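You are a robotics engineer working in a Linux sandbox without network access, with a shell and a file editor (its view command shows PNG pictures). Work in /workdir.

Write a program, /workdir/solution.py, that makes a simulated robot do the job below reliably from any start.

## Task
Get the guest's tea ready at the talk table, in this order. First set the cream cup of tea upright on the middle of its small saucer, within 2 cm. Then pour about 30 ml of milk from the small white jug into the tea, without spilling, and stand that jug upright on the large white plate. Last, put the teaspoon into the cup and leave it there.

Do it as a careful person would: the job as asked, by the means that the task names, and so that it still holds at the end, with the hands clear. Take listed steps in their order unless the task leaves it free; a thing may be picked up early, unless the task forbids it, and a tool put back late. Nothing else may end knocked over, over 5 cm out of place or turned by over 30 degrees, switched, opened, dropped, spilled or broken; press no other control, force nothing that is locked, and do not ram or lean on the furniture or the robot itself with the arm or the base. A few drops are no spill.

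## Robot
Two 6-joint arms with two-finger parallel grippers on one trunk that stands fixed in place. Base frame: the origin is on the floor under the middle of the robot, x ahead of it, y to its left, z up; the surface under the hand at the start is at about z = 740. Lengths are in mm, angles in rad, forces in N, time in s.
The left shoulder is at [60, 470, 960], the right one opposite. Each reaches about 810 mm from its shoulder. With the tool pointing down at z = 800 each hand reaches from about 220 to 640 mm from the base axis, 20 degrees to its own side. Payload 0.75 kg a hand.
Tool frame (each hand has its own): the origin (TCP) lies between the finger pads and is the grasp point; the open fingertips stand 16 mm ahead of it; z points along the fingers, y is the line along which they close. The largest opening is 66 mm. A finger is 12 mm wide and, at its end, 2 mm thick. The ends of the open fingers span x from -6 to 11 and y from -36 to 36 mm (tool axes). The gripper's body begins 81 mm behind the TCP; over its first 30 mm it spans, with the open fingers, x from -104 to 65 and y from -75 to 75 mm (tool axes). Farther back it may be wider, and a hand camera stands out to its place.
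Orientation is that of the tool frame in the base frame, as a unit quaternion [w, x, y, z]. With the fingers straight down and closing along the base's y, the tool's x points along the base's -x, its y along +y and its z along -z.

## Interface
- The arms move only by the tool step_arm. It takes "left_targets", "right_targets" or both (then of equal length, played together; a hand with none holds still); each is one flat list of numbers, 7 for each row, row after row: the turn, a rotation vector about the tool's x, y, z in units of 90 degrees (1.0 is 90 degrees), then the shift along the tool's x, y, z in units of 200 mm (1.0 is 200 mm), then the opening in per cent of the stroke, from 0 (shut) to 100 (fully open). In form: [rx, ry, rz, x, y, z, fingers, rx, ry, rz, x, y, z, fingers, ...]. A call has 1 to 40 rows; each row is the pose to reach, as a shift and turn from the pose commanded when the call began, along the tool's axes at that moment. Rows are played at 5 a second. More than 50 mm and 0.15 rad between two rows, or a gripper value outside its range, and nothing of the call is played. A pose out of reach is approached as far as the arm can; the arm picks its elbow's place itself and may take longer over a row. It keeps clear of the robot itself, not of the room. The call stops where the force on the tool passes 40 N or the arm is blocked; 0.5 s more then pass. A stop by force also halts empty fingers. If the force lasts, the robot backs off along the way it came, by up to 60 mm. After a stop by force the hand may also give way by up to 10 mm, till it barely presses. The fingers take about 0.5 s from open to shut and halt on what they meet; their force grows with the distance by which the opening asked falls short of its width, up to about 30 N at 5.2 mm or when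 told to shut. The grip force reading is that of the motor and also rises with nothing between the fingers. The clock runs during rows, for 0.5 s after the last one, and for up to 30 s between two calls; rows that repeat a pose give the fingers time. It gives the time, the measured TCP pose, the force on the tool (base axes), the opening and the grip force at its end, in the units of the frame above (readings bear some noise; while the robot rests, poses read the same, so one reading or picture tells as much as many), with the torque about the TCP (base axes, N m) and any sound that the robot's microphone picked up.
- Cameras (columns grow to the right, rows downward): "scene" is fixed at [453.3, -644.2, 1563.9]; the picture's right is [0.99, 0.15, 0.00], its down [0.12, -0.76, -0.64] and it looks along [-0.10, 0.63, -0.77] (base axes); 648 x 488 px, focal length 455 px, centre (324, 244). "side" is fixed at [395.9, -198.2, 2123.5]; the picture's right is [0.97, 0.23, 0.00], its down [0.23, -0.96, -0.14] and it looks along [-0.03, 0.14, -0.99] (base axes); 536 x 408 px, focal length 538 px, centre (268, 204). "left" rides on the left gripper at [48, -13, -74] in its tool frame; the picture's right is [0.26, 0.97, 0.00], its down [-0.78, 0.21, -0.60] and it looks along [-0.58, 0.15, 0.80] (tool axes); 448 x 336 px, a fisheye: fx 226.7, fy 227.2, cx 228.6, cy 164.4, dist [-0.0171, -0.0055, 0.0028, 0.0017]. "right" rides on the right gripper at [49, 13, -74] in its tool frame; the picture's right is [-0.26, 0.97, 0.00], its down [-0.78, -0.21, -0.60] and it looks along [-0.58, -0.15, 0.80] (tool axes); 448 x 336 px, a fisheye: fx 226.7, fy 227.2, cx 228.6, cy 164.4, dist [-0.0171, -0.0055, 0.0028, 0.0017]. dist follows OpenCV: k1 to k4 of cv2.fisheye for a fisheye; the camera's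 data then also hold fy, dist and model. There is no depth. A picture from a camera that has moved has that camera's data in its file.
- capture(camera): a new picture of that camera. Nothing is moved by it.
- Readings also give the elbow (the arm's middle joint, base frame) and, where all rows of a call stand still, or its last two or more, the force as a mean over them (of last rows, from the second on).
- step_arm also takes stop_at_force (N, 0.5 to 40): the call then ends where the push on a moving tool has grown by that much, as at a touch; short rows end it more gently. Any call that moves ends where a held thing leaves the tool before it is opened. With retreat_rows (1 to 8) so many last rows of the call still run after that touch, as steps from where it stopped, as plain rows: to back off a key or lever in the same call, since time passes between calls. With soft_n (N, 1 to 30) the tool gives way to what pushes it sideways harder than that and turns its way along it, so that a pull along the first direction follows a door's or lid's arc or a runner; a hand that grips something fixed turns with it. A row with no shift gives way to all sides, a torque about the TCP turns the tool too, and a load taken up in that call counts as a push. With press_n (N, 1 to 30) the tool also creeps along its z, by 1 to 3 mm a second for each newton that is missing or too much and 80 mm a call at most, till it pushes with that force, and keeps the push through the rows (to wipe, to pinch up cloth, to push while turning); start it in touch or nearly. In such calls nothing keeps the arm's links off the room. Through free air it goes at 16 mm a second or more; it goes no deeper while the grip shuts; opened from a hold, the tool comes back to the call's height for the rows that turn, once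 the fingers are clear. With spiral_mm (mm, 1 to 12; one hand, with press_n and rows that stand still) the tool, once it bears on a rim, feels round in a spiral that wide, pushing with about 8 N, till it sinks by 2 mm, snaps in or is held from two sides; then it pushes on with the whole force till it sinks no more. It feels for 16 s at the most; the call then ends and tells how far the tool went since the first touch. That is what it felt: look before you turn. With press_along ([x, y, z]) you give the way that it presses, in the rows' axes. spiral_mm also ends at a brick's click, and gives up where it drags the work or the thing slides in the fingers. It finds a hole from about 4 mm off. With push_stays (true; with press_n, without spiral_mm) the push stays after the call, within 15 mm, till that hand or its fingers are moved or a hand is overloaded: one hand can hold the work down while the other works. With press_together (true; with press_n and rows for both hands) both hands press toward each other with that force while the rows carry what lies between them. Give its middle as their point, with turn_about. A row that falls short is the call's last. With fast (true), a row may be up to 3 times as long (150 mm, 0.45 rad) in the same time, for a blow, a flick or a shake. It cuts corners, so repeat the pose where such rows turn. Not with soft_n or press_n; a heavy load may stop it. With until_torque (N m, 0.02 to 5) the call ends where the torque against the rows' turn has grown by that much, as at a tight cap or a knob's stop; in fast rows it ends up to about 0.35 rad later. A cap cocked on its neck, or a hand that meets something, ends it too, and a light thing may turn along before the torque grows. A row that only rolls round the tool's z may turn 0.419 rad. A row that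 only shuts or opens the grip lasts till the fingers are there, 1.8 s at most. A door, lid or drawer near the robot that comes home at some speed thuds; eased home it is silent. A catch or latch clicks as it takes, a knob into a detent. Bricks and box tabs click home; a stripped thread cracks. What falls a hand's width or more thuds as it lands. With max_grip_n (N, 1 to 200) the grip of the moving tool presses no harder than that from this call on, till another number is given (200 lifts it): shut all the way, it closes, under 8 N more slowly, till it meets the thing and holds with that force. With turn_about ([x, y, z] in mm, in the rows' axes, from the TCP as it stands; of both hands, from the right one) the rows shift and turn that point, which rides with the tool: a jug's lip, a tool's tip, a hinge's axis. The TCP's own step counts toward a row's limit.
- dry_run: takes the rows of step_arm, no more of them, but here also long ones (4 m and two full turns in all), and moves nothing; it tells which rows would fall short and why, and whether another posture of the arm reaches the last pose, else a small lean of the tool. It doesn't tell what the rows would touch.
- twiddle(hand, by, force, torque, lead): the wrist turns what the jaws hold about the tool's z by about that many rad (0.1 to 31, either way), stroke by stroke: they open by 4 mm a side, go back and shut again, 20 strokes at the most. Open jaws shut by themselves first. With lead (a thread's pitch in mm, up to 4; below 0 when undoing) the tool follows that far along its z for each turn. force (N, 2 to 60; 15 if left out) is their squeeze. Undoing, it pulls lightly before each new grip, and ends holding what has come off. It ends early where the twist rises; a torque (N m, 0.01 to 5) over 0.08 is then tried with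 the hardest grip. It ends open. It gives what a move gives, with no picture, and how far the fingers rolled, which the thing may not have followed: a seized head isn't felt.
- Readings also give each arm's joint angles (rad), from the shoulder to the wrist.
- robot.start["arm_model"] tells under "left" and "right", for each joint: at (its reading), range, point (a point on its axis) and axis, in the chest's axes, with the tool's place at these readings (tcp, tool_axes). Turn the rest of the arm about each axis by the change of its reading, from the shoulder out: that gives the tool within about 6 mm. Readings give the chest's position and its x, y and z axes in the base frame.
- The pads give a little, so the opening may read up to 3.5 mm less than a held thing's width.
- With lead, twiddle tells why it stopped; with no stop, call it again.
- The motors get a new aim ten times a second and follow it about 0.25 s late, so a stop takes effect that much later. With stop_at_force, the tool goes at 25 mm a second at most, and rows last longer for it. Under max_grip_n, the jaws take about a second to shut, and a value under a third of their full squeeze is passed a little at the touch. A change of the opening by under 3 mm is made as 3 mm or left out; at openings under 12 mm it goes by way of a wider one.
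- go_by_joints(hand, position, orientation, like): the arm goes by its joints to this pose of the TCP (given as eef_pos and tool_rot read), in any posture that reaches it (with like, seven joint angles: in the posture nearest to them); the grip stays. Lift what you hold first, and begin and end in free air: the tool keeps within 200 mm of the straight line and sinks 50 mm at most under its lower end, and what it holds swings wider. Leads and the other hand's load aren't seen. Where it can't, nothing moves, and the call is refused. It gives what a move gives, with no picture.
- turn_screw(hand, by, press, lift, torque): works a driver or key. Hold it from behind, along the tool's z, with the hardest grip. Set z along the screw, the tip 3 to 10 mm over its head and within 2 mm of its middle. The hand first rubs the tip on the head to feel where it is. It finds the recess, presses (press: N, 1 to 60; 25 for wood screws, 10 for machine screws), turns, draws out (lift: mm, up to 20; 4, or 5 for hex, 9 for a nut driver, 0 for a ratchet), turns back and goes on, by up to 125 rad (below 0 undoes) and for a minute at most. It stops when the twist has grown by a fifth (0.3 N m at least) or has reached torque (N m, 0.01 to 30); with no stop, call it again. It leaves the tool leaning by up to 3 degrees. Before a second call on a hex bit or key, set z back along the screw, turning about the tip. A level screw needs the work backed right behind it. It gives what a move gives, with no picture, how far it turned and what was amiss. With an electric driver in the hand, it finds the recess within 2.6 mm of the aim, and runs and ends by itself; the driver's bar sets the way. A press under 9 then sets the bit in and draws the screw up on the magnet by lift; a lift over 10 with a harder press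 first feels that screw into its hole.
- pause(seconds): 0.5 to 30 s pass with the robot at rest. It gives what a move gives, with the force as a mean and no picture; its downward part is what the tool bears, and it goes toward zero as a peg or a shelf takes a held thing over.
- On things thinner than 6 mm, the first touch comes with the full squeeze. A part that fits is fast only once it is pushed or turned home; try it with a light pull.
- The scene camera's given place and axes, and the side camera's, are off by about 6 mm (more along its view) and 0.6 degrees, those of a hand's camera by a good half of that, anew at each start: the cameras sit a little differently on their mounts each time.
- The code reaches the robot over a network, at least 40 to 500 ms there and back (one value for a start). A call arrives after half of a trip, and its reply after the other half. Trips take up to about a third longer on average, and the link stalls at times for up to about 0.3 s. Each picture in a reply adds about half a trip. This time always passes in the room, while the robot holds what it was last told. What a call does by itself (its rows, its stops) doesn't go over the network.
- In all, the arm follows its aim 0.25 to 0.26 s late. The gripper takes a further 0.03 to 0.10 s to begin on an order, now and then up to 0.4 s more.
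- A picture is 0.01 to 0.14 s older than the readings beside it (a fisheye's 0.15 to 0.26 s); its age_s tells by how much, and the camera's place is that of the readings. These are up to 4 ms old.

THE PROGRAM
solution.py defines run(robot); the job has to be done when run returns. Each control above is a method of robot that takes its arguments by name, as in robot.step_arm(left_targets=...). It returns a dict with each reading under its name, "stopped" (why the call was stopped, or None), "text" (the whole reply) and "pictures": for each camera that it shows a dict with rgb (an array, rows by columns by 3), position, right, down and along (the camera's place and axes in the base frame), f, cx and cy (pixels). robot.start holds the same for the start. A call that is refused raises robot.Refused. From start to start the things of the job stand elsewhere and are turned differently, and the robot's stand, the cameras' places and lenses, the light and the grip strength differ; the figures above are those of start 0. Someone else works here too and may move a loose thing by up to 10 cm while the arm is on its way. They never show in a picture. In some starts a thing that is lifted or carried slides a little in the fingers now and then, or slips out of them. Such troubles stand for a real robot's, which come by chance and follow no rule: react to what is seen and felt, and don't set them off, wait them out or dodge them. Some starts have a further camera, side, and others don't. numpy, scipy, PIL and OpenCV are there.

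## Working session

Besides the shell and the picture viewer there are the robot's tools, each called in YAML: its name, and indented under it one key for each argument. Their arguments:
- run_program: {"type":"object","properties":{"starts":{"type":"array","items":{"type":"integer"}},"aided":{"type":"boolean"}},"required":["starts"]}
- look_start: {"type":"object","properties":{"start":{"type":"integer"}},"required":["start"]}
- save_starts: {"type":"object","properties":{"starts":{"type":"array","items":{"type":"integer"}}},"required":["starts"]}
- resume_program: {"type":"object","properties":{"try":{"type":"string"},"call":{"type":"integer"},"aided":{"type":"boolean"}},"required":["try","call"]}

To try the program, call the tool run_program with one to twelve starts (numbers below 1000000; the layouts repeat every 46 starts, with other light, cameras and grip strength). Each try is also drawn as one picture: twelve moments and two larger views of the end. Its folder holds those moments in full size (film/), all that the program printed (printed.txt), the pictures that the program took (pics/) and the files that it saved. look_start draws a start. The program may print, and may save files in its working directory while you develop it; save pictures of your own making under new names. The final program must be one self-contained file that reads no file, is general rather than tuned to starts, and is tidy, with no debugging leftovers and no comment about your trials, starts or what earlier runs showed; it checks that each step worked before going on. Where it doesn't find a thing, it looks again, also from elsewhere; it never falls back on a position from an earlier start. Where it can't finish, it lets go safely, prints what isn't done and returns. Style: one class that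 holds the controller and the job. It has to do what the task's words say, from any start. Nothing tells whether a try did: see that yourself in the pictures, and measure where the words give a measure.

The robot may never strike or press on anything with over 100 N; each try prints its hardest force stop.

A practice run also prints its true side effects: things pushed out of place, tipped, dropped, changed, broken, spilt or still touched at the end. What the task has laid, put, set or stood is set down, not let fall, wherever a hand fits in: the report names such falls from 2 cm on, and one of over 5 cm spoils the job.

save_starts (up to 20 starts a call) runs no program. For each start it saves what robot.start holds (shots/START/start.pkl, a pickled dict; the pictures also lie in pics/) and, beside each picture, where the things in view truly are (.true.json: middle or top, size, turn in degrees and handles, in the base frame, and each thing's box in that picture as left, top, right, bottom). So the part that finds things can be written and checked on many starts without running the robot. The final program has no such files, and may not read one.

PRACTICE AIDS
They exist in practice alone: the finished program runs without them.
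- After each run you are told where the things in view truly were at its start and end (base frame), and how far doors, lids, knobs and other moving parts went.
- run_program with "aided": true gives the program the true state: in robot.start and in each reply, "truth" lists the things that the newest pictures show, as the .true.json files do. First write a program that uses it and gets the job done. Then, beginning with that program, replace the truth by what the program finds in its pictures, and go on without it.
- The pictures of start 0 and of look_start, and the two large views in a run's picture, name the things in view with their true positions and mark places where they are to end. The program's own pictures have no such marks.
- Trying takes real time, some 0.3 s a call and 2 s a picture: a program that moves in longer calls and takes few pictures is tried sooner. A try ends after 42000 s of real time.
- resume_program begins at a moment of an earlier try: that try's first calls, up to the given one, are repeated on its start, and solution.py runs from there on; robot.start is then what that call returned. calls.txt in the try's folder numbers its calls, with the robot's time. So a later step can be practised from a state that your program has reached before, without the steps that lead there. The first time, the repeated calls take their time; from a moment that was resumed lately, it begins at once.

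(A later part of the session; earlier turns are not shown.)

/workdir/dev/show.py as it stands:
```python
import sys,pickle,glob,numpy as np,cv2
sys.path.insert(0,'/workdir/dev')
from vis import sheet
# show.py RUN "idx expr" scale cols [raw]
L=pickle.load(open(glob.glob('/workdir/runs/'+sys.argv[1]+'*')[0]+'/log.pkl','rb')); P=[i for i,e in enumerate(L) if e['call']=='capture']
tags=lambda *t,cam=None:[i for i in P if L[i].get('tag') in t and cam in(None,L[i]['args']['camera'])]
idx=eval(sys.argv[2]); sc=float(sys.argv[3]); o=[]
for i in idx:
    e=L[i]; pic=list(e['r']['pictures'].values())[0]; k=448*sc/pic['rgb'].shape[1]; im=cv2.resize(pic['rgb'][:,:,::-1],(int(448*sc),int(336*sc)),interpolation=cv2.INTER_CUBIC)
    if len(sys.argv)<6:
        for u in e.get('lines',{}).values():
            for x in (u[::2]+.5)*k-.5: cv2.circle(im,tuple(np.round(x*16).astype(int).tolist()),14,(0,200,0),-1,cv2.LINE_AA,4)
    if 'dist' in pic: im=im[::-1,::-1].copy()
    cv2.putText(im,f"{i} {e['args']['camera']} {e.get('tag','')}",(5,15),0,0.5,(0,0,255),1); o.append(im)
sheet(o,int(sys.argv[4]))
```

run_program:
  starts: [76,77,78,79,81,72]
  aided: true

```text
start 76: the program ran to its end; ended at 733 s after 316 calls; force stops 0; side effects: none; picture: runs/033_start76/film.png
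truly, at the start (base frame, mm): tea cup middle [357.0, 90.0, 777.0], turned -90.0 degrees; saucer middle [452.0, -59.0, 751.0], turned -94.0 degrees; milk jug middle [511.0, -282.0, 790.0], turned -129.0 degrees; side plate middle [309.0, -264.0, 750.0], turned 81.0 degrees; teaspoon middle [291.0, -65.0, 747.0], turned 0.0 degrees; mist colour leaf middle [450.0, 328.0, 742.0], turned to 0.0 degrees (shut 0.0, open 360.0); dove colour leaf middle [436.0, 338.0, 742.0], turned to 0.0 degrees (shut 0.0, open 360.0); salt colour leaf middle [466.0, 323.0, 742.0], turned to 0.0 degrees (shut 0.0, open 360.0); paper colour leaf middle [424.0, 351.0, 743.0], turned to 0.0 degrees (shut 0.0, open 360.0); cloud colour leaf middle [484.0, 322.0, 741.0], turned to 0.0 degrees (shut 0.0, open 360.0); cool whites fan deck cover middle [417.0, 368.0, 743.0], turned to 0.0 degrees (shut 0.0, open 360.0); cool whites fan deck middle [417.0, 368.0, 743.0], turned -165.0 degrees; frost colour leaf middle [500.0, 326.0, 741.0], turned to -0.0 degrees (shut 0.0, open 360.0); snow colour leaf middle [515.0, 335.0, 741.0], turned to -0.0 degrees (shut 0.0, open 360.0); salt colour leaf middle [307.0, 414.0, 747.0], turned to 0.0 degrees (shut 0.0, open 360.0); mixed whites fan deck cover middle [307.0, 415.0, 747.0], turned to 0.0 degrees (shut 0.0, open 360.0)
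truly, at the end (base frame, mm): tea cup middle [453.0, -70.0, 782.0], turned -90.0 degrees; saucer middle [452.0, -59.0, 751.0], turned -94.0 degrees; milk jug middle [323.0, -254.0, 796.0], turned 45.0 degrees; side plate middle [309.0, -264.0, 750.0], turned 81.0 degrees; teaspoon middle [458.0, -36.0, 801.0], turned -83.0 degrees; paint pot lid middle [461.0, -681.0, 969.0], turned -96.0 degrees; paint pot middle [461.0, -681.0, 937.0], turned -96.0 degrees; paint pot lid middle [413.0, -757.0, 969.0], turned -110.0 degrees; flyer middle [273.0, -563.0, 760.0], its own corners [[222.0, -457.0, 760.0], [219.0, -667.0, 760.0], [324.0, -669.0, 760.0], [327.0, -459.0, 760.0]], 100% lying open; flyer middle [285.0, -566.0, 760.0], its own corners [[230.0, -462.0, 760.0], [235.0, -672.0, 760.0], [340.0, -670.0, 760.0], [335.0, -460.0, 760.0]], 100% lying open; paint pot middle [413.0, -757.0, 937.0], turned -110.0 degrees; paint pot lid middle [479.0, -651.0, 889.0], turned -92.0 degrees; paint pot lid middle [436.0, -722.0, 889.0], turned -109.0 degrees; banded flyer bundle middle [267.0, -562.0, 750.0], turned -90.0 degrees; linen colour leaf middle [279.0, 543.0, 742.0], turned to -0.0 degrees (shut 0.0, open 360.0); butter colour leaf middle [292.0, 558.0, 742.0], turned to -0.0 degrees (shut 0.0, open 360.0)
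truly, parts that move: mist colour leaf turns from 0 (shut) to 360 (open) degrees: 0 at the start, 0 to 0 on the way, 0 at the end; dove colour leaf turns from 0 (shut) to 360 (open) degrees: 0 at the start, 0 to 0 on the way, 0 at the end; salt colour leaf turns from 0 (shut) to 360 (open) degrees: 0 at the start, 0 to 0 on the way, 0 at the end; paper colour leaf turns from 0 (shut) to 360 (open) degrees: 0 at the start, 0 to 0 on the way, 0 at the end; cloud colour leaf turns from 0 (shut) to 360 (open) degrees: 0 at the start, 0 to 0 on the way, 0 at the end; cool whites fan deck cover turns from 0 (shut) to 360 (open) degrees: 0 at the start, 0 to 0 on the way, 0 at the end; frost colour leaf turns from 0 (shut) to 360 (open) degrees: -0 at the start, -0 to -0 on the way, -0 at the end; snow colour leaf turns from 0 (shut) to 360 (open) degrees: -0 at the start, -0 to -0 on the way, -0 at the end
HITCH 255 the right arm stopped: stopped in row 11 (right hand): the held thing left the tool; the commanded pose is now the measured one
poured 30.5 real 2039s cpu 114s

start 77: the program ran to its end; ended at 808 s after 424 calls; force stops 0; side effects: none; picture: runs/033_start77/film.png
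truly, at the start (base frame, mm): tea cup middle [494.0, 208.0, 777.0], turned -90.0 degrees; saucer middle [500.0, 19.0, 751.0], turned -6.0 degrees; milk jug middle [612.0, -190.0, 790.0], turned -142.0 degrees; side plate middle [414.0, -255.0, 750.0], turned -96.0 degrees; teaspoon middle [377.0, 7.0, 747.0], turned 88.0 degrees
truly, at the end (base frame, mm): tea cup middle [513.0, -12.0, 782.0], turned -51.0 degrees; saucer middle [504.0, -2.0, 751.0], turned 11.0 degrees; milk jug middle [418.0, -273.0, 796.0], turned -75.0 degrees; side plate middle [414.0, -255.0, 750.0], turned -96.0 degrees; teaspoon middle [536.0, 10.0, 809.0], turned -165.0 degrees; flyer middle [373.0, -513.0, 760.0], its own corners [[322.0, -407.0, 760.0], [319.0, -617.0, 760.0], [424.0, -619.0, 760.0], [427.0, -409.0, 760.0]], 100% lying open; paint pot lid middle [513.0, -707.0, 969.0], turned -110.0 degrees; flyer middle [385.0, -516.0, 760.0], its own corners [[330.0, -412.0, 760.0], [335.0, -622.0, 760.0], [440.0, -620.0, 760.0], [435.0, -410.0, 760.0]], 100% lying open; ivory colour leaf middle [370.0, 557.0, 741.0], turned to -0.0 degrees (shut 0.0, open 360.0); oat milk colour leaf middle [372.0, 576.0, 741.0], turned to -0.0 degrees (shut 0.0, open 360.0); banded flyer bundle middle [367.0, -512.0, 750.0], turned -90.0 degrees; linen colour leaf middle [379.0, 593.0, 742.0], turned to -0.0 degrees (shut 0.0, open 360.0); paint pot middle [513.0, -707.0, 937.0], turned -110.0 degrees; butter colour leaf middle [392.0, 608.0, 742.0], turned to -0.0 degrees (shut 0.0, open 360.0); paint pot lid middle [561.0, -631.0, 969.0], turned -96.0 degrees; paint pot lid middle [490.0, -743.0, 889.0], turned -98.0 degrees
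truly, parts that move: ivory colour leaf turns from 0 (shut) to 360 (open) degrees: -0 at the start, -0 to -0 on the way, -0 at the end; oat milk colour leaf turns from 0 (shut) to 360 (open) degrees: -0 at the start, -0 to -0 on the way, -0 at the end; linen colour leaf turns from 0 (shut) to 360 (open) degrees: -0 at the start, -0 to -0 on the way, -0 at the end; butter colour leaf turns from 0 (shut) to 360 (open) degrees: -0 at the start, -0 to -0 on the way, -0 at the end; almond colour leaf turns from 0 (shut) to 360 (open) degrees: -0 at the start, -0 to -0 on the way, -0 at the end; mixed whites fan deck cover turns from 0 (shut) to 360 (open) degrees: 0 at the start, 0 to 0 on the way, 0 at the end; salt colour leaf turns from 0 (shut) to 360 (open) degrees: 0 at the start, 0 to 0 on the way, 0 at the end; snow colour leaf turns from 0 (shut) to 360 (open) degrees: 0 at the start, 0 to 0 on the way, -0 at the end
poured 28.2 real 2225s cpu 161s

start 78: the program ran to its end; ended at 802 s after 340 calls; force stops 0; side effects: none; picture: runs/033_start78/film.png
truly, at the start (base frame, mm): tea cup middle [317.0, 197.0, 777.0], turned -90.0 degrees; saucer middle [470.0, -29.0, 751.0], turned 156.0 degrees; milk jug middle [502.0, -293.0, 790.0], turned -169.0 degrees; side plate middle [283.0, -248.0, 750.0], turned -99.0 degrees; teaspoon middle [305.0, 14.0, 747.0], turned 100.0 degrees; dove colour leaf middle [436.0, 338.0, 742.0], turned to 0.0 degrees (shut 0.0, open 360.0); mist colour leaf middle [450.0, 328.0, 742.0], turned to 0.0 degrees (shut 0.0, open 360.0); tall glass middle [646.0, -136.0, 815.0], turned -90.0 degrees; paper colour leaf middle [424.0, 351.0, 743.0], turned to 0.0 degrees (shut 0.0, open 360.0); salt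 colour leaf middle [466.0, 323.0, 742.0], turned to 0.0 degrees (shut 0.0, open 360.0); cool whites fan deck cover middle [417.0, 368.0, 743.0], turned to 0.0 degrees (shut 0.0, open 360.0); cool whites fan deck middle [417.0, 368.0, 743.0], turned -165.0 degrees; cloud colour leaf middle [483.0, 322.0, 741.0], turned to 0.0 degrees (shut 0.0, open 360.0); mixed whites fan deck cover middle [307.0, 415.0, 747.0], turned to 0.0 degrees (shut 0.0, open 360.0); salt colour leaf middle [307.0, 415.0, 747.0], turned to 0.0 degrees (shut 0.0, open 360.0); snow colour leaf middle [307.0, 415.0, 746.0], turned to 0.0 degrees (shut 0.0, open 360.0)
truly, at the end (base frame, mm): tea cup middle [481.0, -31.0, 782.0], turned 1.0 degrees; saucer middle [470.0, -29.0, 751.0], turned 156.0 degrees; milk jug middle [296.0, -233.0, 796.0], turned 44.0 degrees; side plate middle [283.0, -248.0, 750.0], turned -99.0 degrees; teaspoon middle [493.0, -29.0, 804.0], turned 179.0 degrees; paint pot lid middle [461.0, -681.0, 969.0], turned -96.0 degrees; paint pot lid middle [413.0, -757.0, 969.0], turned -110.0 degrees; paint pot middle [461.0, -681.0, 937.0], turned -96.0 degrees; flyer middle [273.0, -563.0, 760.0], its own corners [[222.0, -457.0, 760.0], [219.0, -667.0, 760.0], [324.0, -669.0, 760.0], [327.0, -459.0, 760.0]], 100% lying open; flyer middle [285.0, -566.0, 760.0], its own corners [[230.0, -462.0, 760.0], [235.0, -672.0, 760.0], [340.0, -670.0, 760.0], [335.0, -460.0, 760.0]], 100% lying open; paint pot middle [413.0, -757.0, 937.0], turned -110.0 degrees; banded flyer bundle middle [267.0, -562.0, 750.0], turned -89.0 degrees; paint pot lid middle [436.0, -722.0, 889.0], turned -109.0 degrees; paint pot lid middle [479.0, -651.0, 889.0], turned -92.0 degrees; linen colour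 leaf middle [279.0, 543.0, 742.0], turned to -0.0 degrees (shut 0.0, open 360.0); oat milk colour leaf middle [272.0, 526.0, 741.0], turned to -0.0 degrees (shut 0.0, open 360.0)
truly, parts that move: dove colour leaf turns from 0 (shut) to 360 (open) degrees: 0 at the start, 0 to 0 on the way, 0 at the end; mist colour leaf turns from 0 (shut) to 360 (open) degrees: 0 at the start, 0 to 0 on the way, 0 at the end; paper colour leaf turns from 0 (shut) to 360 (open) degrees: 0 at the start, 0 to 0 on the way, 0 at the end; salt colour leaf turns from 0 (shut) to 360 (open) degrees: 0 at the start, 0 to 0 on the way, 0 at the end; cool whites fan deck cover turns from 0 (shut) to 360 (open) degrees: 0 at the start, 0 to 0 on the way, 0 at the end; cloud colour leaf turns from 0 (shut) to 360 (open) degrees: 0 at the start, 0 to 0 on the way, 0 at the end; mixed whites fan deck cover turns from 0 (shut) to 360 (open) degrees: 0 at the start, 0 to 0 on the way, 0 at the end; salt colour leaf turns from 0 (shut) to 360 (open) degrees: 0 at the start, 0 to 0 on the way, 0 at the end
poured 33.7 real 2675s cpu 133s

start 79: the program ran to its end; ended at 642 s after 296 calls; force stops 0; side effects: none; picture: runs/033_start79/film.png
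truly, at the start (base frame, mm): tea cup middle [433.0, 169.0, 777.0], turned -90.0 degrees; saucer middle [436.0, -37.0, 751.0], turned -22.0 degrees; milk jug middle [610.0, -247.0, 790.0], turned 4.0 degrees; side plate middle [399.0, -246.0, 750.0], turned 5.0 degrees; teaspoon middle [298.0, 68.0, 747.0], turned -99.0 degrees; dove colour leaf middle [486.0, 338.0, 742.0], turned to 0.0 degrees (shut 0.0, open 360.0); paper colour leaf middle [474.0, 351.0, 743.0], turned to 0.0 degrees (shut 0.0, open 360.0); mist colour leaf middle [500.0, 328.0, 742.0], turned to 0.0 degrees (shut 0.0, open 360.0); cool whites fan deck cover middle [467.0, 368.0, 743.0], turned to 0.0 degrees (shut 0.0, open 360.0); salt colour leaf middle [516.0, 323.0, 742.0], turned to 0.0 degrees (shut 0.0, open 360.0); cool whites fan deck middle [467.0, 368.0, 743.0], turned -165.0 degrees; cloud colour leaf middle [534.0, 322.0, 741.0], turned to 0.0 degrees (shut 0.0, open 360.0); mixed whites fan deck cover middle [357.0, 415.0, 747.0], turned to 0.0 degrees (shut 0.0, open 360.0); salt colour leaf middle [357.0, 414.0, 747.0], turned to 0.0 degrees (shut 0.0, open 360.0); snow colour leaf middle [357.0, 414.0, 746.0], turned to 0.0 degrees (shut 0.0, open 360.0); chalk colour leaf middle [357.0, 414.0, 744.0], turned to 0.0 degrees (shut 0.0, open 360.0)
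truly, at the end (base frame, mm): tea cup middle [444.0, -47.0, 782.0], turned -50.0 degrees; saucer middle [436.0, -37.0, 751.0], turned -22.0 degrees; milk jug middle [408.0, -262.0, 796.0], turned -59.0 degrees; side plate middle [399.0, -246.0, 750.0], turned 5.0 degrees; teaspoon middle [437.0, -8.0, 806.0], turned -91.0 degrees; flyer middle [323.0, -563.0, 760.0], its own corners [[272.0, -457.0, 760.0], [269.0, -667.0, 760.0], [374.0, -669.0, 760.0], [377.0, -459.0, 760.0]], 100% lying open; flyer middle [335.0, -566.0, 760.0], its own corners [[280.0, -462.0, 760.0], [285.0, -672.0, 760.0], [390.0, -670.0, 760.0], [385.0, -460.0, 760.0]], 100% lying open; banded flyer bundle middle [317.0, -562.0, 750.0], turned -90.0 degrees; paint pot lid middle [511.0, -681.0, 969.0], turned -96.0 degrees; oat milk colour leaf middle [322.0, 526.0, 741.0], turned to -0.0 degrees (shut 0.0, open 360.0); linen colour leaf middle [329.0, 543.0, 742.0], turned to -0.0 degrees (shut 0.0, open 360.0); ivory colour leaf middle [320.0, 507.0, 741.0], turned to -0.0 degrees (shut 0.0, open 360.0); butter colour leaf middle [342.0, 558.0, 742.0], turned to -0.0 degrees (shut 0.0, open 360.0); paint pot lid middle [463.0, -757.0, 969.0], turned -110.0 degrees; almond colour leaf middle [361.0, 569.0, 742.0], turned to -0.0 degrees (shut 0.0, open 360.0); paint pot middle [511.0, -681.0, 937.0], turned -96.0 degrees
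truly, parts that move: dove colour leaf turns from 0 (shut) to 360 (open) degrees: 0 at the start, 0 to 0 on the way, 0 at the end; paper colour leaf turns from 0 (shut) to 360 (open) degrees: 0 at the start, 0 to 0 on the way, 0 at the end; mist colour leaf turns from 0 (shut) to 360 (open) degrees: 0 at the start, 0 to 0 on the way, 0 at the end; cool whites fan deck cover turns from 0 (shut) to 360 (open) degrees: 0 at the start, 0 to 0 on the way, 0 at the end; salt colour leaf turns from 0 (shut) to 360 (open) degrees: 0 at the start, 0 to 0 on the way, 0 at the end; cloud colour leaf turns from 0 (shut) to 360 (open) degrees: 0 at the start, 0 to 0 on the way, 0 at the end; mixed whites fan deck cover turns from 0 (shut) to 360 (open) degrees: 0 at the start, 0 to 0 on the way, 0 at the end; salt colour leaf turns from 0 (shut) to 360 (open) degrees: 0 at the start, 0 to 0 on the way, 0 at the end
HITCH 230 the spoon is not where it was seen
poured 30.8 real 1910s cpu 106s

start 81: the program ran to its end; ended at 1913 s after 927 calls; force stops 0; side effects: none; picture: runs/033_start81/film.png
truly, at the start (base frame, mm): tea cup middle [418.0, 180.0, 777.0], turned -90.0 degrees; saucer middle [511.0, 10.0, 751.0], turned -84.0 degrees; milk jug middle [528.0, -295.0, 790.0], turned -85.0 degrees; side plate middle [362.0, -218.0, 750.0], turned -91.0 degrees; teaspoon middle [343.0, 58.0, 747.0], turned 164.0 degrees; tall glass middle [696.0, -136.0, 815.0], turned -90.0 degrees; mixed whites fan deck cover middle [357.0, 415.0, 747.0], turned to 0.0 degrees (shut 0.0, open 360.0); dove colour leaf middle [486.0, 338.0, 742.0], turned to 0.0 degrees (shut 0.0, open 360.0); paper colour leaf middle [474.0, 351.0, 743.0], turned to 0.0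 degrees (shut 0.0, open 360.0); mist colour leaf middle [500.0, 328.0, 742.0], turned to 0.0 degrees (shut 0.0, open 360.0); cool whites fan deck cover middle [467.0, 368.0, 743.0], turned to 0.0 degrees (shut 0.0, open 360.0); cool whites fan deck middle [467.0, 368.0, 743.0], turned -165.0 degrees; salt colour leaf middle [516.0, 323.0, 742.0], turned to 0.0 degrees (shut 0.0, open 360.0); cloud colour leaf middle [533.0, 322.0, 741.0], turned to 0.0 degrees (shut 0.0, open 360.0)
truly, at the end (base frame, mm): tea cup middle [523.0, 7.0, 782.0], turned -15.0 degrees; saucer middle [511.0, 10.0, 751.0], turned -84.0 degrees; milk jug middle [367.0, -235.0, 796.0], turned -75.0 degrees; side plate middle [362.0, -218.0, 750.0], turned -91.0 degrees; teaspoon middle [537.0, 4.0, 805.0], turned 164.0 degrees; flyer middle [323.0, -563.0, 760.0], its own corners [[272.0, -457.0, 760.0], [269.0, -667.0, 760.0], [374.0, -669.0, 760.0], [377.0, -459.0, 760.0]], 100% lying open; flyer middle [335.0, -566.0, 760.0], its own corners [[280.0, -462.0, 760.0], [285.0, -672.0, 760.0], [390.0, -670.0, 760.0], [385.0, -460.0, 760.0]], 100% lying open; banded flyer bundle middle [317.0, -562.0, 750.0], turned -89.0 degrees; paint pot lid middle [511.0, -681.0, 969.0], turned -96.0 degrees; paint pot lid middle [463.0, -757.0, 969.0], turned -110.0 degrees; linen colour leaf middle [329.0, 543.0, 742.0], turned to -0.0 degrees (shut 0.0, open 360.0); oat milk colour leaf middle [322.0, 526.0, 741.0], turned to -0.0 degrees (shut 0.0, open 360.0); butter colour leaf middle [342.0, 558.0, 742.0], turned to -0.0 degrees (shut 0.0, open 360.0); ivory colour leaf middle [320.0, 507.0, 741.0], turned to -0.0 degrees (shut 0.0, open 360.0); paint pot middle [511.0, -681.0, 937.0], turned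 -96.0 degrees; almond colour leaf middle [361.0, 569.0, 742.0], turned to -0.0 degrees (shut 0.0, open 360.0)
truly, parts that move: mixed whites fan deck cover turns from 0 (shut) to 360 (open) degrees: 0 at the start, 0 to 0 on the way, 0 at the end; dove colour leaf turns from 0 (shut) to 360 (open) degrees: 0 at the start, 0 to 0 on the way, 0 at the end; paper colour leaf turns from 0 (shut) to 360 (open) degrees: 0 at the start, 0 to 0 on the way, 0 at the end; mist colour leaf turns from 0 (shut) to 360 (open) degrees: 0 at the start, 0 to 0 on the way, 0 at the end; cool whites fan deck cover turns from 0 (shut) to 360 (open) degrees: 0 at the start, 0 to 0 on the way, 0 at the end; salt colour leaf turns from 0 (shut) to 360 (open) degrees: 0 at the start, 0 to 0 on the way, 0 at the end; cloud colour leaf turns from 0 (shut) to 360 (open) degrees: 0 at the start, 0 to 0 on the way, 0 at the end; oat milk colour leaf turns from 0 (shut) to 360 (open) degrees: -0 at the start, -0 to -0 on the way, -0 at the end
HITCH 226 the tea's level cannot be seen
HITCH 324 the tea's level cannot be seen
HITCH 415 the tea's level cannot be seen
HITCH 501 the tea's level cannot be seen
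HITCH 602 the tea's level cannot be seen
HITCH 701 the tea's level cannot be seen
poured 30.7 real 5367s cpu 300s

start 72: the program ran to its end; ended at 1362 s after 572 calls; force stops 0; side effects: milk jug tipped; spilled 109 ml or g; something was spilt; picture: runs/033_start72/film.png
truly, at the start (base frame, mm): tea cup middle [330.0, 141.0, 777.0], turned -90.0 degrees; saucer middle [553.0, 19.0, 751.0], turned -140.0 degrees; milk jug middle [588.0, -243.0, 790.0], turned -5.0 degrees; side plate middle [348.0, -284.0, 750.0], turned 123.0 degrees; teaspoon middle [292.0, -51.0, 747.0], turned -98.0 degrees; dove colour leaf middle [486.0, 338.0, 742.0], turned to 0.0 degrees (shut 0.0, open 360.0); paper colour leaf middle [474.0, 351.0, 743.0], turned to 0.0 degrees (shut 0.0, open 360.0); mist colour leaf middle [500.0, 328.0, 742.0], turned to 0.0 degrees (shut 0.0, open 360.0); cool whites fan deck cover middle [467.0, 368.0, 743.0], turned to 0.0 degrees (shut 0.0, open 360.0); salt colour leaf middle [516.0, 323.0, 742.0], turned to 0.0 degrees (shut 0.0, open 360.0); cool whites fan deck middle [467.0, 368.0, 743.0], turned -165.0 degrees; cloud colour leaf middle [533.0, 322.0, 741.0], turned to 0.0 degrees (shut 0.0, open 360.0); mixed whites fan deck cover middle [357.0, 415.0, 747.0], turned to 0.0 degrees (shut 0.0, open 360.0); salt colour leaf middle [357.0, 415.0, 747.0], turned to 0.0 degrees (shut 0.0, open 360.0); snow colour leaf middle [357.0, 415.0, 746.0], turned to 0.0 degrees (shut 0.0, open 360.0); chalk colour leaf middle [357.0, 415.0, 744.0], turned to 0.0 degrees (shut 0.0, open 360.0)
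truly, at the end (base frame, mm): tea cup middle [562.0, 11.0, 782.0], turned -45.0 degrees; saucer middle [553.0, 19.0, 751.0], turned -140.0 degrees; milk jug middle [398.0, -96.0, 769.0], turned -166.0 degrees; side plate middle [348.0, -284.0, 750.0], turned 122.0 degrees; teaspoon middle [292.0, -51.0, 747.0], turned -98.0 degrees; flyer middle [323.0, -563.0, 760.0], its own corners [[272.0, -457.0, 760.0], [269.0, -667.0, 760.0], [374.0, -669.0, 760.0], [377.0, -459.0, 760.0]], 100% lying open; flyer middle [335.0, -566.0, 760.0], its own corners [[280.0, -462.0, 760.0], [285.0, -672.0, 760.0], [390.0, -670.0, 760.0], [385.0, -460.0, 760.0]], 100% lying open; paint pot lid middle [511.0, -681.0, 969.0], turned -96.0 degrees; banded flyer bundle middle [317.0, -562.0, 750.0], turned -89.0 degrees; paint pot lid middle [463.0, -757.0, 969.0], turned -110.0 degrees; paint pot middle [511.0, -681.0, 937.0], turned -96.0 degrees; paint pot middle [463.0, -757.0, 937.0], turned -110.0 degrees; linen colour leaf middle [329.0, 543.0, 742.0], turned to -0.0 degrees (shut 0.0, open 360.0); oat milk colour leaf middle [322.0, 526.0, 741.0], turned to -0.0 degrees (shut 0.0, open 360.0); butter colour leaf middle [342.0, 558.0, 742.0], turned to -0.0 degrees (shut 0.0, open 360.0); ivory colour leaf middle [320.0, 507.0, 741.0], turned to -0.0 degrees (shut 0.0, open 360.0)
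truly, parts that move: dove colour leaf turns from 0 (shut) to 360 (open) degrees: 0 at the start, 0 to 0 on the way, 0 at the end; paper colour leaf turns from 0 (shut) to 360 (open) degrees: 0 at the start, 0 to 0 on the way, 0 at the end; mist colour leaf turns from 0 (shut) to 360 (open) degrees: 0 at the start, 0 to 0 on the way, 0 at the end; cool whites fan deck cover turns from 0 (shut) to 360 (open) degrees: 0 at the start, 0 to 0 on the way, 0 at the end; salt colour leaf turns from 0 (shut) to 360 (open) degrees: 0 at the start, 0 to 0 on the way, 0 at the end; cloud colour leaf turns from 0 (shut) to 360 (open) degrees: 0 at the start, 0 to 0 on the way, 0 at the end; mixed whites fan deck cover turns from 0 (shut) to 360 (open) degrees: 0 at the start, 0 to 0 on the way, 0 at the end; salt colour leaf turns from 0 (shut) to 360 (open) degrees: 0 at the start, 0 to 0 on the way, 0 at the end
HITCH 211 the left arm stopped: stopped in row 9 (left hand): the held thing left the tool; the commanded pose is now the measured one
HITCH 492 the right arm stopped: stopped in row 8 (right hand): the held thing left the tool; the commanded pose is now the measured one
Not done, as the jug was not found: stand the jug on the plate; put the spoon into the cup; leave all in its place.
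poured 30.5 real 3302s cpu 306s
```

```bash
cd /workdir; grep -vE "^[0-9]+ (scene|side) confirm" runs/033_start72/trace.txt | sed -E 's/ (cup|sau|pla|gla|spo)[0-9]+//g' | awk '/PICK jug/{f=1} f' | cut -c1-135 | awk '$1<520'
```

```text
66 PICK jug right sector-36 az50 pitch80 xz-0.2 risk13
81 right confirm jug48 | jug [ 585.7 -244.5  789.9] y-5 t0.0 | d[-2.3 -1.5 -0.1] y-5 t0 w66.0
89 right confirm jug27 | jug [ 585.7 -244.5  789.9] y-5 t0.0 | d[-2.3 -1.5 -0.1] y-5 t0 w30.1
98 right pick jug32 | jug [ 585.8 -244.6  789.9] y-5 t0.0 | d[-2.2 -1.6 -0.1] y-5 t0 w30.1
103 right check_hold jug48 | jug [ 584.8 -246.4  808.5] y-13 t1.4 | d[-2.2 -2.4  0.5] y-11 t2 w3.7
105 scene check_hold jug35 | jug [ 584.9 -246.4  808.5] y-13 t1.3 | d[-2.1 -2.4  0.5] y-11 t2 
107 side check_hold jug49 | jug [ 584.5 -246.7  808.5] y-13 t1.3 | d[-2.5 -2.7  0.5] y-11 t2 
107 RELAY jug
107 CARRY jug [420. -60. 760.] risk19
113 right check_hold jug52 | jug [ 513.3 -146.9  817.2] y9 t1.3 | d[-1.7 -1.9  0.2] y11 t1 w3.7
115 scene check_hold jug46 | jug [ 513.5 -146.6  818.1] y9 t1.2 | d[-1.5 -1.6  1.1] y11 t1 
117 side check_hold jug57 | jug [ 513. -147.  818.] y9 t1.1 | d[-2. -2.  1.] y11 t1 
123 right check_hold jug46 | jug [437.  -50.4 810.4] y30 t0.6 | d[-1.  -2.4  0.4] y32 t1 w3.7
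125 scene check_hold jug46 | jug [436.7 -50.5 810.2] y30 t0.5 | d[-0.3 -1.5  1.2] y32 t1 
127 side check_hold jug54 | jug [436.6 -50.5 810.1] y30 t0.5 | d[-0.4 -1.5  1.1] y32 t1 
131 right check_hold jug47 | jug [436.3 -51.6 798.7] y30 t0.3 | d[-0.7 -2.6  0.7] y32 t1 w3.7
134 right check_hold jug47 | jug [436.2 -50.9 790.9] y30 t0.3 | d[-0.8 -1.9  0.9] y32 t1 w3.7
139 right set_down jug48 | jug [435.9 -50.8 790.2] y32 t0.2 | d[-1.1 -1.8  0.2] y32 t0 w65.7
143 PICK jug left sector28 az-50 pitch55 xz-0.6 risk19
151 left confirm jug46 | jug [435.9 -51.  790.3] y32 t0.3 | d[-1.1 -2.   0.3] y32 t0 w65.7
155 left confirm jug38 | jug [435.9 -51.  790.3] y32 t0.3 | d[-1.1 -2.   0.3] y32 t0 w29.8
163 left pick jug29 | jug [435.9 -51.  790.2] y32 t0.4 | d[-1.1 -2.   0.2] y32 t0 w29.8
168 left check_hold jug46 | jug [436.4 -45.6 795.6] y38 t7.2 | d[-1.6 -1.6  0.6] y39 t7 w2.8
170 scene check_hold jug58 | jug [436.1 -44.7 793.5] y38 t7.4 | d[-1.9 -1.7 -0.5] y39 t7 
172 side check_hold | jug [436.4 -45.3 794.3] y38 t7.3 | d[-1.6 -2.3  0.3] y39 t7 
175 left check_hold jug49 | jug [433.2 -45.  791.8] y39 t3.4 | d[ 0.2 -3.  -0.2] y38 t4 w2.8
180 left set_down jug54 | jug [432.3 -41.1 790.1] y38 t0.4 | d[-0.7 -2.1  0.1] y38 t0 w65.7
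184 PICK jug left sector28 az-50 pitch55 xz-0.6 risk19
188 left confirm jug56 | jug [432.4 -41.1 790.1] y38 t0.4 | d[-0.6 -2.1  0.1] y38 t0 w65.7
196 left confirm jug42 | jug [432.4 -41.1 790.1] y38 t0.5 | d[-0.6 -2.1  0.1] y38 t0 w29.8
200 left pick jug35 | jug [432.4 -41.1 790.1] y38 t0.5 | d[-0.6 -2.1  0.1] y38 t0 w29.8
205 left check_hold jug46 | jug [434.6 -37.7 805.5] y39 t1.2 | d[-0.4 -2.7 -0.5] y38 t1 w6.2
207 scene check_hold jug55 | jug [434.3 -37.5 806.1] y39 t1.3 | d[-0.7 -2.5  0.1] y38 t1 
209 side check_hold | jug [434.3 -37.5 806.1] y39 t1.3 | d[-0.7 -2.5  0.1] y38 t1 
209 CARRY jug [483.9 134.  767.6] risk40
210 STOP stopped in row 9 (left hand): the held thing left the tool; the commanded pose is now the measured one
210 HITCH the left arm stopped: stopped in row 9 (left hand): the held thing left the tool; the commanded pose is now the measured one
217 PICK jug left sector28 az-50 pitch55 xz-0.6 risk19
223 left confirm jug55 | jug [432.6 -12.8 790.1] y38 t0.3 | d[-1.4 -2.8  0.1] y39 t0 w66.0
231 left confirm jug46 | jug [432.7 -12.8 790.1] y38 t0.3 | d[-1.3 -2.8  0.1] y39 t0 w30.1
238 left pick jug37 | jug [432.7 -12.8 790.2] y38 t0.3 | d[-1.3 -2.8  0.2] y39 t0 w30.1
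243 left check_hold jug47 | jug [432.4 -11.4 805.2] y40 t0.9 | d[-0.6 -3.4 -0.8] y39 t1 w5.9
245 scene check_hold jug53 | jug [431.9 -11.2 805.8] y39 t1.0 | d[-1.1 -3.2 -0.2] y39 t1 
247 side check_hold | jug [431.9 -11.2 805.8] y39 t1.0 | d[-1.1 -3.2 -0.2] y39 t1 
247 CARRY jug [578.  146.4 767.6] risk39
251 left check_hold jug50 | jug [469.8  85.8 808.3] y39 t5.1 | d[-0.2 -2.2 -0.7] y39 t5 w5.0
253 scene check_hold jug60 | jug [469.5  85.1 808.6] y39 t5.2 | d[-0.5 -2.9 -0.4] y39 t5 
255 side check_hold | jug [469.5  85.1 808.6] y39 t5.2 | d[-0.5 -2.9 -0.4] y39 t5 
259 left check_hold jug51 | jug [530.4 131.6 810.9] y36 t4.1 | d[-0.6 -2.4 -1.1] y35 t4 w5.0
261 scene check_hold jug59 | jug [530.5 131.6 811.2] y36 t4.1 | d[-1.5 -2.4 -0.8] y35 t4 
263 side check_hold jug49 | jug [531.1 131.1 812. ] y36 t4.2 | d[-0.9 -2.9 -1. ] y35 t4 
267 left check_hold jug50 | jug [595.6 158.6 814.9] y36 t8.3 | d[-0.4 -3.4 -0.1] y35 t8 w4.7
269 scene check_hold jug60 | jug [595.6 158.2 814.7] y35 t8.2 | d[-0.4 -2.8 -0.3] y35 t8 
271 side check_hold jug52 | jug [595.5 158.  814.7] y36 t8.2 | d[-0.5 -3.  -0.3] y35 t8 
279 left check_hold jug49 | jug [628.5  73.1 849.9] y29 t33.4 | d[-0.5 -2.9 -1.1] y28 t33 w4.0
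283 right pour_watched jug53 | jug [627.4  73.1 848.2] y29 t33.4 | d[-1.6 -2.9 -0.8] y27 t33 w65.7
283 TEA 43.94 ml0.0 tilt33.4 far246 el44 t691.2
292 left check_hold jug48 | jug [622.7  69.7 857.7] y31 t41.2 | d[-0.3 -3.3  0.7] y29 t41 w4.0
294 right measure jug53 | jug [621.8  69.6 857.1] y31 t41.1 | d[-1.2 -3.4  0.1] y29 t41 w65.7
294 TEA 44.23 ml1.4 tilt41.1 far243 el43 t717.2
301 left check_hold jug49 | jug [620.7  69.4 859.7] y31 t45.3 | d[-1.3 -3.6  1.7] y29 t45 w4.0
303 right measure jug54 | jug [619.9  69.6 856.5] y30 t45.1 | d[-1.1 -3.4 -1.5] y28 t45 w65.7
303 TEA 44.75 ml3.8 tilt45.1 far241 el43 t737.6
310 left check_hold jug50 | jug [621.7  67.  864.8] y31 t48.8 | d[-1.3 -3.  -1.2] y29 t49 w4.0
312 right measure jug56 | jug [622.1  66.  865.1] y31 t48.6 | d[-1.9 -3.  -0.9] y29 t49 w65.7
312 TEA 47.56 ml17.0 tilt48.6 far241 el42 t757.8
319 left check_hold jug48 | jug [620.5  71.1 862.1] y31 t50.3 | d[-0.5 -1.9 -0.9] y29 t50 w4.0
321 right measure jug54 | jug [619.7  69.9 860.9] y30 t50.3 | d[-1.3 -3.1 -2.1] y29 t50 w65.7
321 TEA 49.55 ml26.4 tilt50.3 far240 el42 t776.9
328 left check_hold jug50 | jug [619.   69.9 861.2] y30 t50.9 | d[-1.  -2.1 -0.8] y29 t51 w4.0
330 right measure jug60 | jug [619.1  69.7 861.3] y30 t50.6 | d[-0.9 -2.3 -0.7] y30 t51 w65.7
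330 TEA 50.44 ml30.5 tilt50.6 far240 el42 t795.2
341 left check_hold jug57 | jug [592.3 155.4 815.3] y30 t0.1 | d[-0.7 -3.6 -0.7] y30 t1 w4.0
346 left check_hold jug55 | jug [590.8 154.7 789.3] y30 t0.2 | d[-1.2 -3.3 -0.7] y30 t0 w4.0
351 left set_down jug54 | jug [591.1 155.2 789.9] y30 t0.6 | d[-0.9 -2.8 -0.1] y30 t0 w66.0
355 RELAY jug
355 PICK jug left sector68 az-10 pitch55 xz-0.6 risk0
360 left confirm jug43 | jug [590.8 155.2 789.8] y30 t0.3 | d[-1.2 -2.8 -0.2] y30 t0 w66.0
368 left confirm jug33 | jug [590.8 155.2 789.8] y30 t0.3 | d[-1.2 -2.8 -0.2] y30 t0 w29.8
373 left pick jug48 | jug [590.7 155.2 789.6] y30 t0.1 | d[-1.3 -2.8 -0.4] y30 t0 w29.8
378 left check_hold jug51 | jug [588.1 159.5 805.2] y30 t2.8 | d[-0.9 -2.5 -1.8] y29 t3 w5.6
380 scene check_hold jug70 | jug [587.5 159.1 805.5] y30 t2.8 | d[-2.5 -2.9 -1.5] y29 t3 
382 side check_hold | jug [587.7 158.9 806.7] y30 t2.7 | d[-2.3 -3.1 -0.3] y29 t4 
382 RELAY jug
382 CARRY jug [380.  60. 760.] risk0
386 left check_hold jug47 | jug [539.4 155.7 806.9] y3 t1.9 | d[-1.6 -2.3 -1.1] y3 t3 w5.6
388 scene check_hold jug59 | jug [540.2 155.2 807.9] y3 t2.0 | d[-0.8 -2.8 -0.1] y3 t3 
390 side check_hold jug53 | jug [540.5 155.2 807.9] y3 t2.1 | d[-0.5 -2.8 -1.1] y3 t3 
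394 left check_hold jug54 | jug [510.5 146.  810.2] y-14 t1.9 | d[-0.5 -3.  -0.8] y-14 t2 w5.6
396 scene check_hold jug55 | jug [510.3 146.4 810.1] y-14 t2.0 | d[-1.7 -1.6 -0.9] y-14 t2 
398 side check_hold jug61 | jug [509.9 145.6 810.2] y-14 t2.1 | d[-2.1 -2.4 -0.8] y-14 t3 
402 left check_hold jug53 | jug [492.6 141.7 810.5] y-25 t2.3 | d[-0.4 -2.3 -0.5] y-25 t2 w5.6
404 scene check_hold jug59 | jug [492.9 141.6 810.7] y-25 t2.4 | d[-0.1 -2.4 -0.3] y-25 t2 
406 side check_hold jug67 | jug [492.7 141.6 810.6] y-25 t2.3 | d[-1.3 -2.4 -0.4] y-25 t2 
410 left check_hold jug51 | jug [475.1 132.  812. ] y-35 t2.2 | d[ 0.1 -2.  -0. ] y-35 t2 w5.6
412 scene check_hold jug60 | jug [475.  131.8 812. ] y-35 t2.2 | d[-0.  -2.2 -0. ] y-35 t2 
414 side check_hold jug66 | jug [474.2 132.2 811.4] y-35 t2.0 | d[-0.8 -1.8 -0.6] y-35 t2 
418 left check_hold jug52 | jug [452.4 118.3 809.6] y-51 t2.5 | d[-1.6 -2.7 -0.4] y-51 t2 w5.6
420 scene check_hold jug61 | jug [452.3 118.2 809.5] y-51 t2.5 | d[-1.7 -2.8 -0.5] y-51 t2 
422 side check_hold jug64 | jug [452.3 118.4 809.6] y-51 t2.5 | d[-0.7 -2.6 -0.4] y-51 t2 
426 left check_hold jug61 | jug [411.9  81.4 811.9] y-79 t2.5 | d[-1.1 -1.6 -0.1] y-78 t2 w5.6
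428 scene check_hold jug62 | jug [411.5  81.2 811.6] y-79 t2.4 | d[-1.5 -1.8 -0.4] y-78 t2 
430 side check_hold jug60 | jug [411.5  81.3 811.6] y-79 t2.4 | d[-1.5 -1.7  0.6] y-78 t2 
434 left check_hold jug61 | jug [377.6  41.1 811.4] y-106 t1.8 | d[-1.4 -0.9 -0.6] y-106 t2 w5.6
436 scene check_hold jug73 | jug [378.5  40.  812.6] y-106 t2.0 | d[-0.5 -2.   0.6] y-106 t2 
438 side check_hold jug57 | jug [378.4  40.1 812.5] y-106 t2.0 | d[-1.6 -1.9 -0.5] y-106 t2 
442 left check_hold jug62 | jug [376.6  42.4 797.3] y-105 t0.4 | d[-1.4 -1.6 -0.7] y-105 t1 w5.3
445 left check_hold jug60 | jug [376.9  43.7 789. ] y-105 t0.6 | d[-1.1 -2.3 -1. ] y-105 t1 w5.3
450 left set_down jug45 | jug [377.2  45.2 790.1] y-104 t0.7 | d[-1.8 -1.8  0.1] y-104 t0 w66.0
454 PICK jug right sector62 az140 pitch55 xz-0.6 risk0
458 right confirm jug40 | jug [377.4  45.1 789.9] y-104 t0.5 | d[-1.6 -1.9 -0.1] y-104 t0 w65.7
466 right confirm jug44 | jug [377.4  45.  789.8] y-104 t0.5 | d[-1.6 -2.  -0.2] y-104 t0 w29.4
473 right pick jug30 | jug [377.4  45.  789.8] y-104 t0.5 | d[-1.6 -2.  -0.2] y-104 t0 w29.4
478 right check_hold jug42 | jug [383.2  42.8 811.3] y-105 t2.0 | d[-0.8 -0.2 -1.7] y-107 t2 w5.0
480 scene check_hold jug60 | jug [382.6  42.8 812.6] y-105 t1.9 | d[-1.4 -1.2 -1.4] y-107 t2 
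482 side check_hold | jug [382.9  42.7 812.7] y-105 t2.0 | d[-1.1 -1.3 -1.3] y-107 t2 
482 CARRY jug [ 344.2 -284.9  775.1] risk0
486 right check_hold jug47 | jug [375.4  -6.9 828. ] y-121 t2.0 | d[-0.6  0.1 -1. ] y-122 t2 w5.0
488 scene check_hold jug61 | jug [375.8  -7.4 828.8] y-121 t1.9 | d[-0.2 -1.4 -0.2] y-122 t2 
490 side check_hold | jug [375.8  -7.4 828.8] y-121 t1.9 | d[-1.2 -1.4 -0.2] y-122 t2 
491 STOP stopped in row 8 (right hand): the held thing left the tool; the commanded pose is now the measured one
491 HITCH the right arm stopped: stopped in row 8 (right hand): the held thing left the tool; the commanded pose is now the measured on
502 VANTAGE ('right', array([381.6, -15.5, 742. ]), 0.7853981633974483) True
504 right confirm jug7 | jug [370.2 -29.4 792. ] y-129 t0.0 | d[-27.8  66.6  23. ] y-166 t96 w66.0
504 FORGET jug [370.2 -29.4 792. ] y-129 t0.0 | d[-27.8  66.6  23. ] y-166 t96
506 scene seek |  
508 side seek |  
511 VANTAGE ('right', array([ 400., -220.,  740.]), 1.1344640137963142) True
513 right seek |  w66.0
515 scene seek |  
517 side seek |  
519 VANTAGE ('left', array([540., 120., 740.]), 0.9599310885968813) True
```

View /workdir/runs/033_start72/film.png

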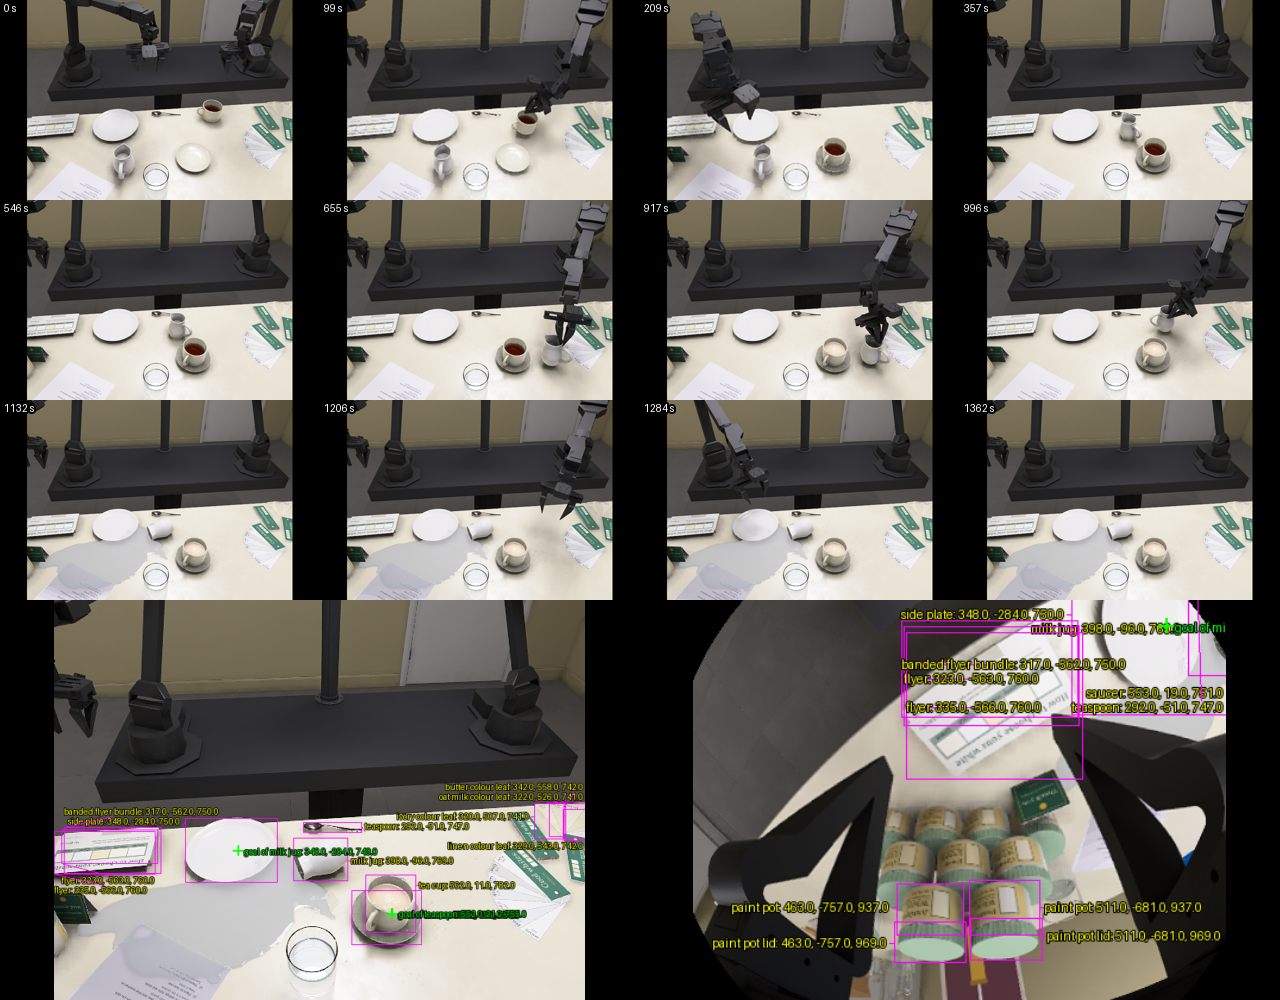

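```bash
cd /workdir && export OMP_NUM_THREADS=1; grep -E "TEA|HITCH|PICK|measure|pour_watched" runs/033_start81/trace.txt | sed -E 's/ (sau|pla|gla|spo)[0-9]+//g' | cut -c1-135; python3 dev/show.py 033_start81 "tags('pour_watched','measure')[:12]" 0.8 4 raw
```

```text
4 PICK cup left sector-151 az-70 pitch50 xz-0.6 risk0
68 PICK jug right sector-29 az50 pitch60 xz-0.5 risk16
116 PICK jug right sector-29 az50 pitch60 xz-0.5 risk14
172 left pour_watched cup57 jug59 | jug [585.2 -41.2 868. ] y-30 t33.6 | d[-4.8 -0.2 -1. ] y-30 t34 w65.5
172 TEA 43.56 ml0.0 tilt33.6 far202 el44 t343.1
183 left measure cup47 jug36 | jug [578.7 -39.2 868.7] y-33 t39.0 | d[-5.3 -1.2 -0.3] y-32 t39 w65.5
183 TEA 43.77 ml1.0 tilt38.9 far200 el44 t365.4
194 left measure cup49 jug39 | jug [577.6 -41.1 868.8] y-29 t42.2 | d[-6.4 -0.1  0.8] y-30 t43 w65.5
194 TEA 43.76 ml1.0 tilt42.2 far198 el43 t385.3
203 left measure cup49 jug57 | jug [578.1 -42.8 867.7] y-30 t46.8 | d[-4.9 -2.8 -2.3] y-30 t47 w65.5
203 TEA 43.67 ml0.5 tilt46.8 far197 el43 t402.7
212 left measure cup36 jug45 | jug [577.3 -39.2 871.5] y-30 t51.0 | d[-4.7 -2.2 -1.5] y-30 t52 w65.5
225 HITCH the tea's level cannot be seen
247 PICK jug right sector-29 az50 pitch60 xz-0.5 risk11
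298 left pour_watched cup52 jug61 | jug [586.7 -42.4 869.6] y-37 t36.6 | d[-5.3 -1.4 -0.4] y-36 t37 w65.5
298 TEA 46.28 ml12.8 tilt36.2 far205 el43 t600.0
307 left measure cup45 jug52 | jug [577.  -37.4 872.1] y-30 t50.7 | d[-6.  -2.4 -0.9] y-30 t51 w65.5
323 HITCH the tea's level cannot be seen
344 PICK jug right sector-28 az50 pitch55 xz-0.6 risk4
396 left pour_watched cup56 jug61 | jug [600.  -20.1 864.5] y-18 t35.9 | d[-4.  -1.1  0.5] y-16 t36 w65.5
396 TEA 46.99 ml16.1 tilt35.8 far206 el44 t806.9
406 left measure cup46 jug54 | jug [586.9 -17.5 871.1] y-17 t49.2 | d[-5.1 -2.5  2.1] y-16 t49 w65.5
414 HITCH the tea's level cannot be seen
435 PICK jug right sector-29 az50 pitch60 xz-0.5 risk11
481 left pour_watched cup54 jug65 | jug [594.2 -19.1 864.5] y-16 t34.3 | d[-4.8 -1.1 -0.5] y-16 t34 w65.5
481 TEA 46.83 ml15.4 tilt34.3 far205 el44 t999.5
491 left measure cup51 jug53 | jug [586.2 -17.6 871. ] y-20 t47.3 | d[-4.8 -1.6 -0. ] y-19 t48 w65.5
500 HITCH the tea's level cannot be seen
533 PICK jug right sector-28 az50 pitch55 xz-0.6 risk4
584 left pour_watched cup52 jug63 | jug [583.4 -44.6 864.4] y-31 t34.4 | d[-5.6 -1.6  0.4] y-31 t35 w65.5
584 TEA 46.80 ml15.3 tilt34.4 far203 el45 t1223.5
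594 left measure cup55 jug47 | jug [576.6 -38.7 869.8] y-34 t46.8 | d[-5.4 -1.7 -0.2] y-33 t48 w65.5
601 HITCH the tea's level cannot be seen
623 PICK jug right sector-28 az50 pitch55 xz-0.6 risk3
665 left pour_watched cup45 jug60 | jug [584.6 -42.7 862.8] y-30 t34.4 | d[-5.4 -1.7 -0.2] y-30 t34 w65.5
665 TEA 47.30 ml17.6 tilt34.4 far205 el44 t1399.5
675 left measure cup40 jug49 | jug [576.8 -30.  876.6] y-33 t47.3 | d[-6.2 -2.  -0.4] y-33 t48 w65.5
675 TEA 46.82 ml15.3 tilt47.1 far201 el43 t1421.7
684 left measure cup42 jug52 | jug [577.1 -40.4 868.3] y-29 t49.1 | d[-5.9 -1.4 -0.7] y-28 t50 w65.5
684 TEA 46.81 ml15.3 tilt49.1 far200 el43 t1438.1
693 left measure cup46 jug51 | jug [579.3 -36.5 875.6] y-30 t50.9 | d[-5.7 -1.5 -0.4] y-29 t52 w65.5
700 HITCH the tea's level cannot be seen
722 PICK jug right sector-29 az50 pitch60 xz-0.5 risk10
762 left pour_watched cup51 jug62 | jug [582.9 -43.4 865.2] y-30 t34.8 | d[-6.1 -2.4 -1.8] y-30 t35 w65.5
762 TEA 46.80 ml15.2 tilt34.8 far204 el44 t1608.1
772 left measure cup47 jug52 | jug [575.3 -34.  873.1] y-35 t48.1 | d[-5.7 -2.  -0.9] y-34 t49 w65.5
772 TEA 47.19 ml17.1 tilt47.9 far202 el44 t1630.1
781 left measure cup43 jug54 | jug [575.  -36.5 875. ] y-32 t48.4 | d[-7.  -2.5 -2. ] y-30 t49 w65.5
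781 TEA 47.29 ml17.5 tilt48.4 far201 el43 t1646.4
790 left measure cup45 jug54 | jug [575.6 -40.7 872.8] y-29 t50.0 | d[-6.4 -1.7 -1.2] y-28 t51 w65.5
790 TEA 47.42 ml18.2 tilt50.0 far200 el43 t1662.6
799 left measure cup38 jug55 | jug [575.4 -38.8 875.6] y-30 t52.1 | d[-6.6 -1.8 -1.4] y-29 t53 w65.5
799 TEA 48.10 ml21.3 tilt52.1 far200 el43 t1678.8
808 left measure cup46 jug55 | jug [575.2 -39.  876.1] y-30 t53.5 | d[-5.8 -3.  -1.9] y-29 t54 w65.5
808 TEA 48.72 ml24.3 tilt53.5 far199 el43 t1694.5
817 left measure cup52 jug55 | jug [574.9 -40.  873. ] y-30 t54.0 | d[-6.1 -2.  -1. ] y-29 t55 w65.5
817 TEA 50.10 ml30.7 tilt54.0 far199 el43 t1710.1
873 PICK spoon left sector180 az180 pitch90 xz-0.0 risk0
```

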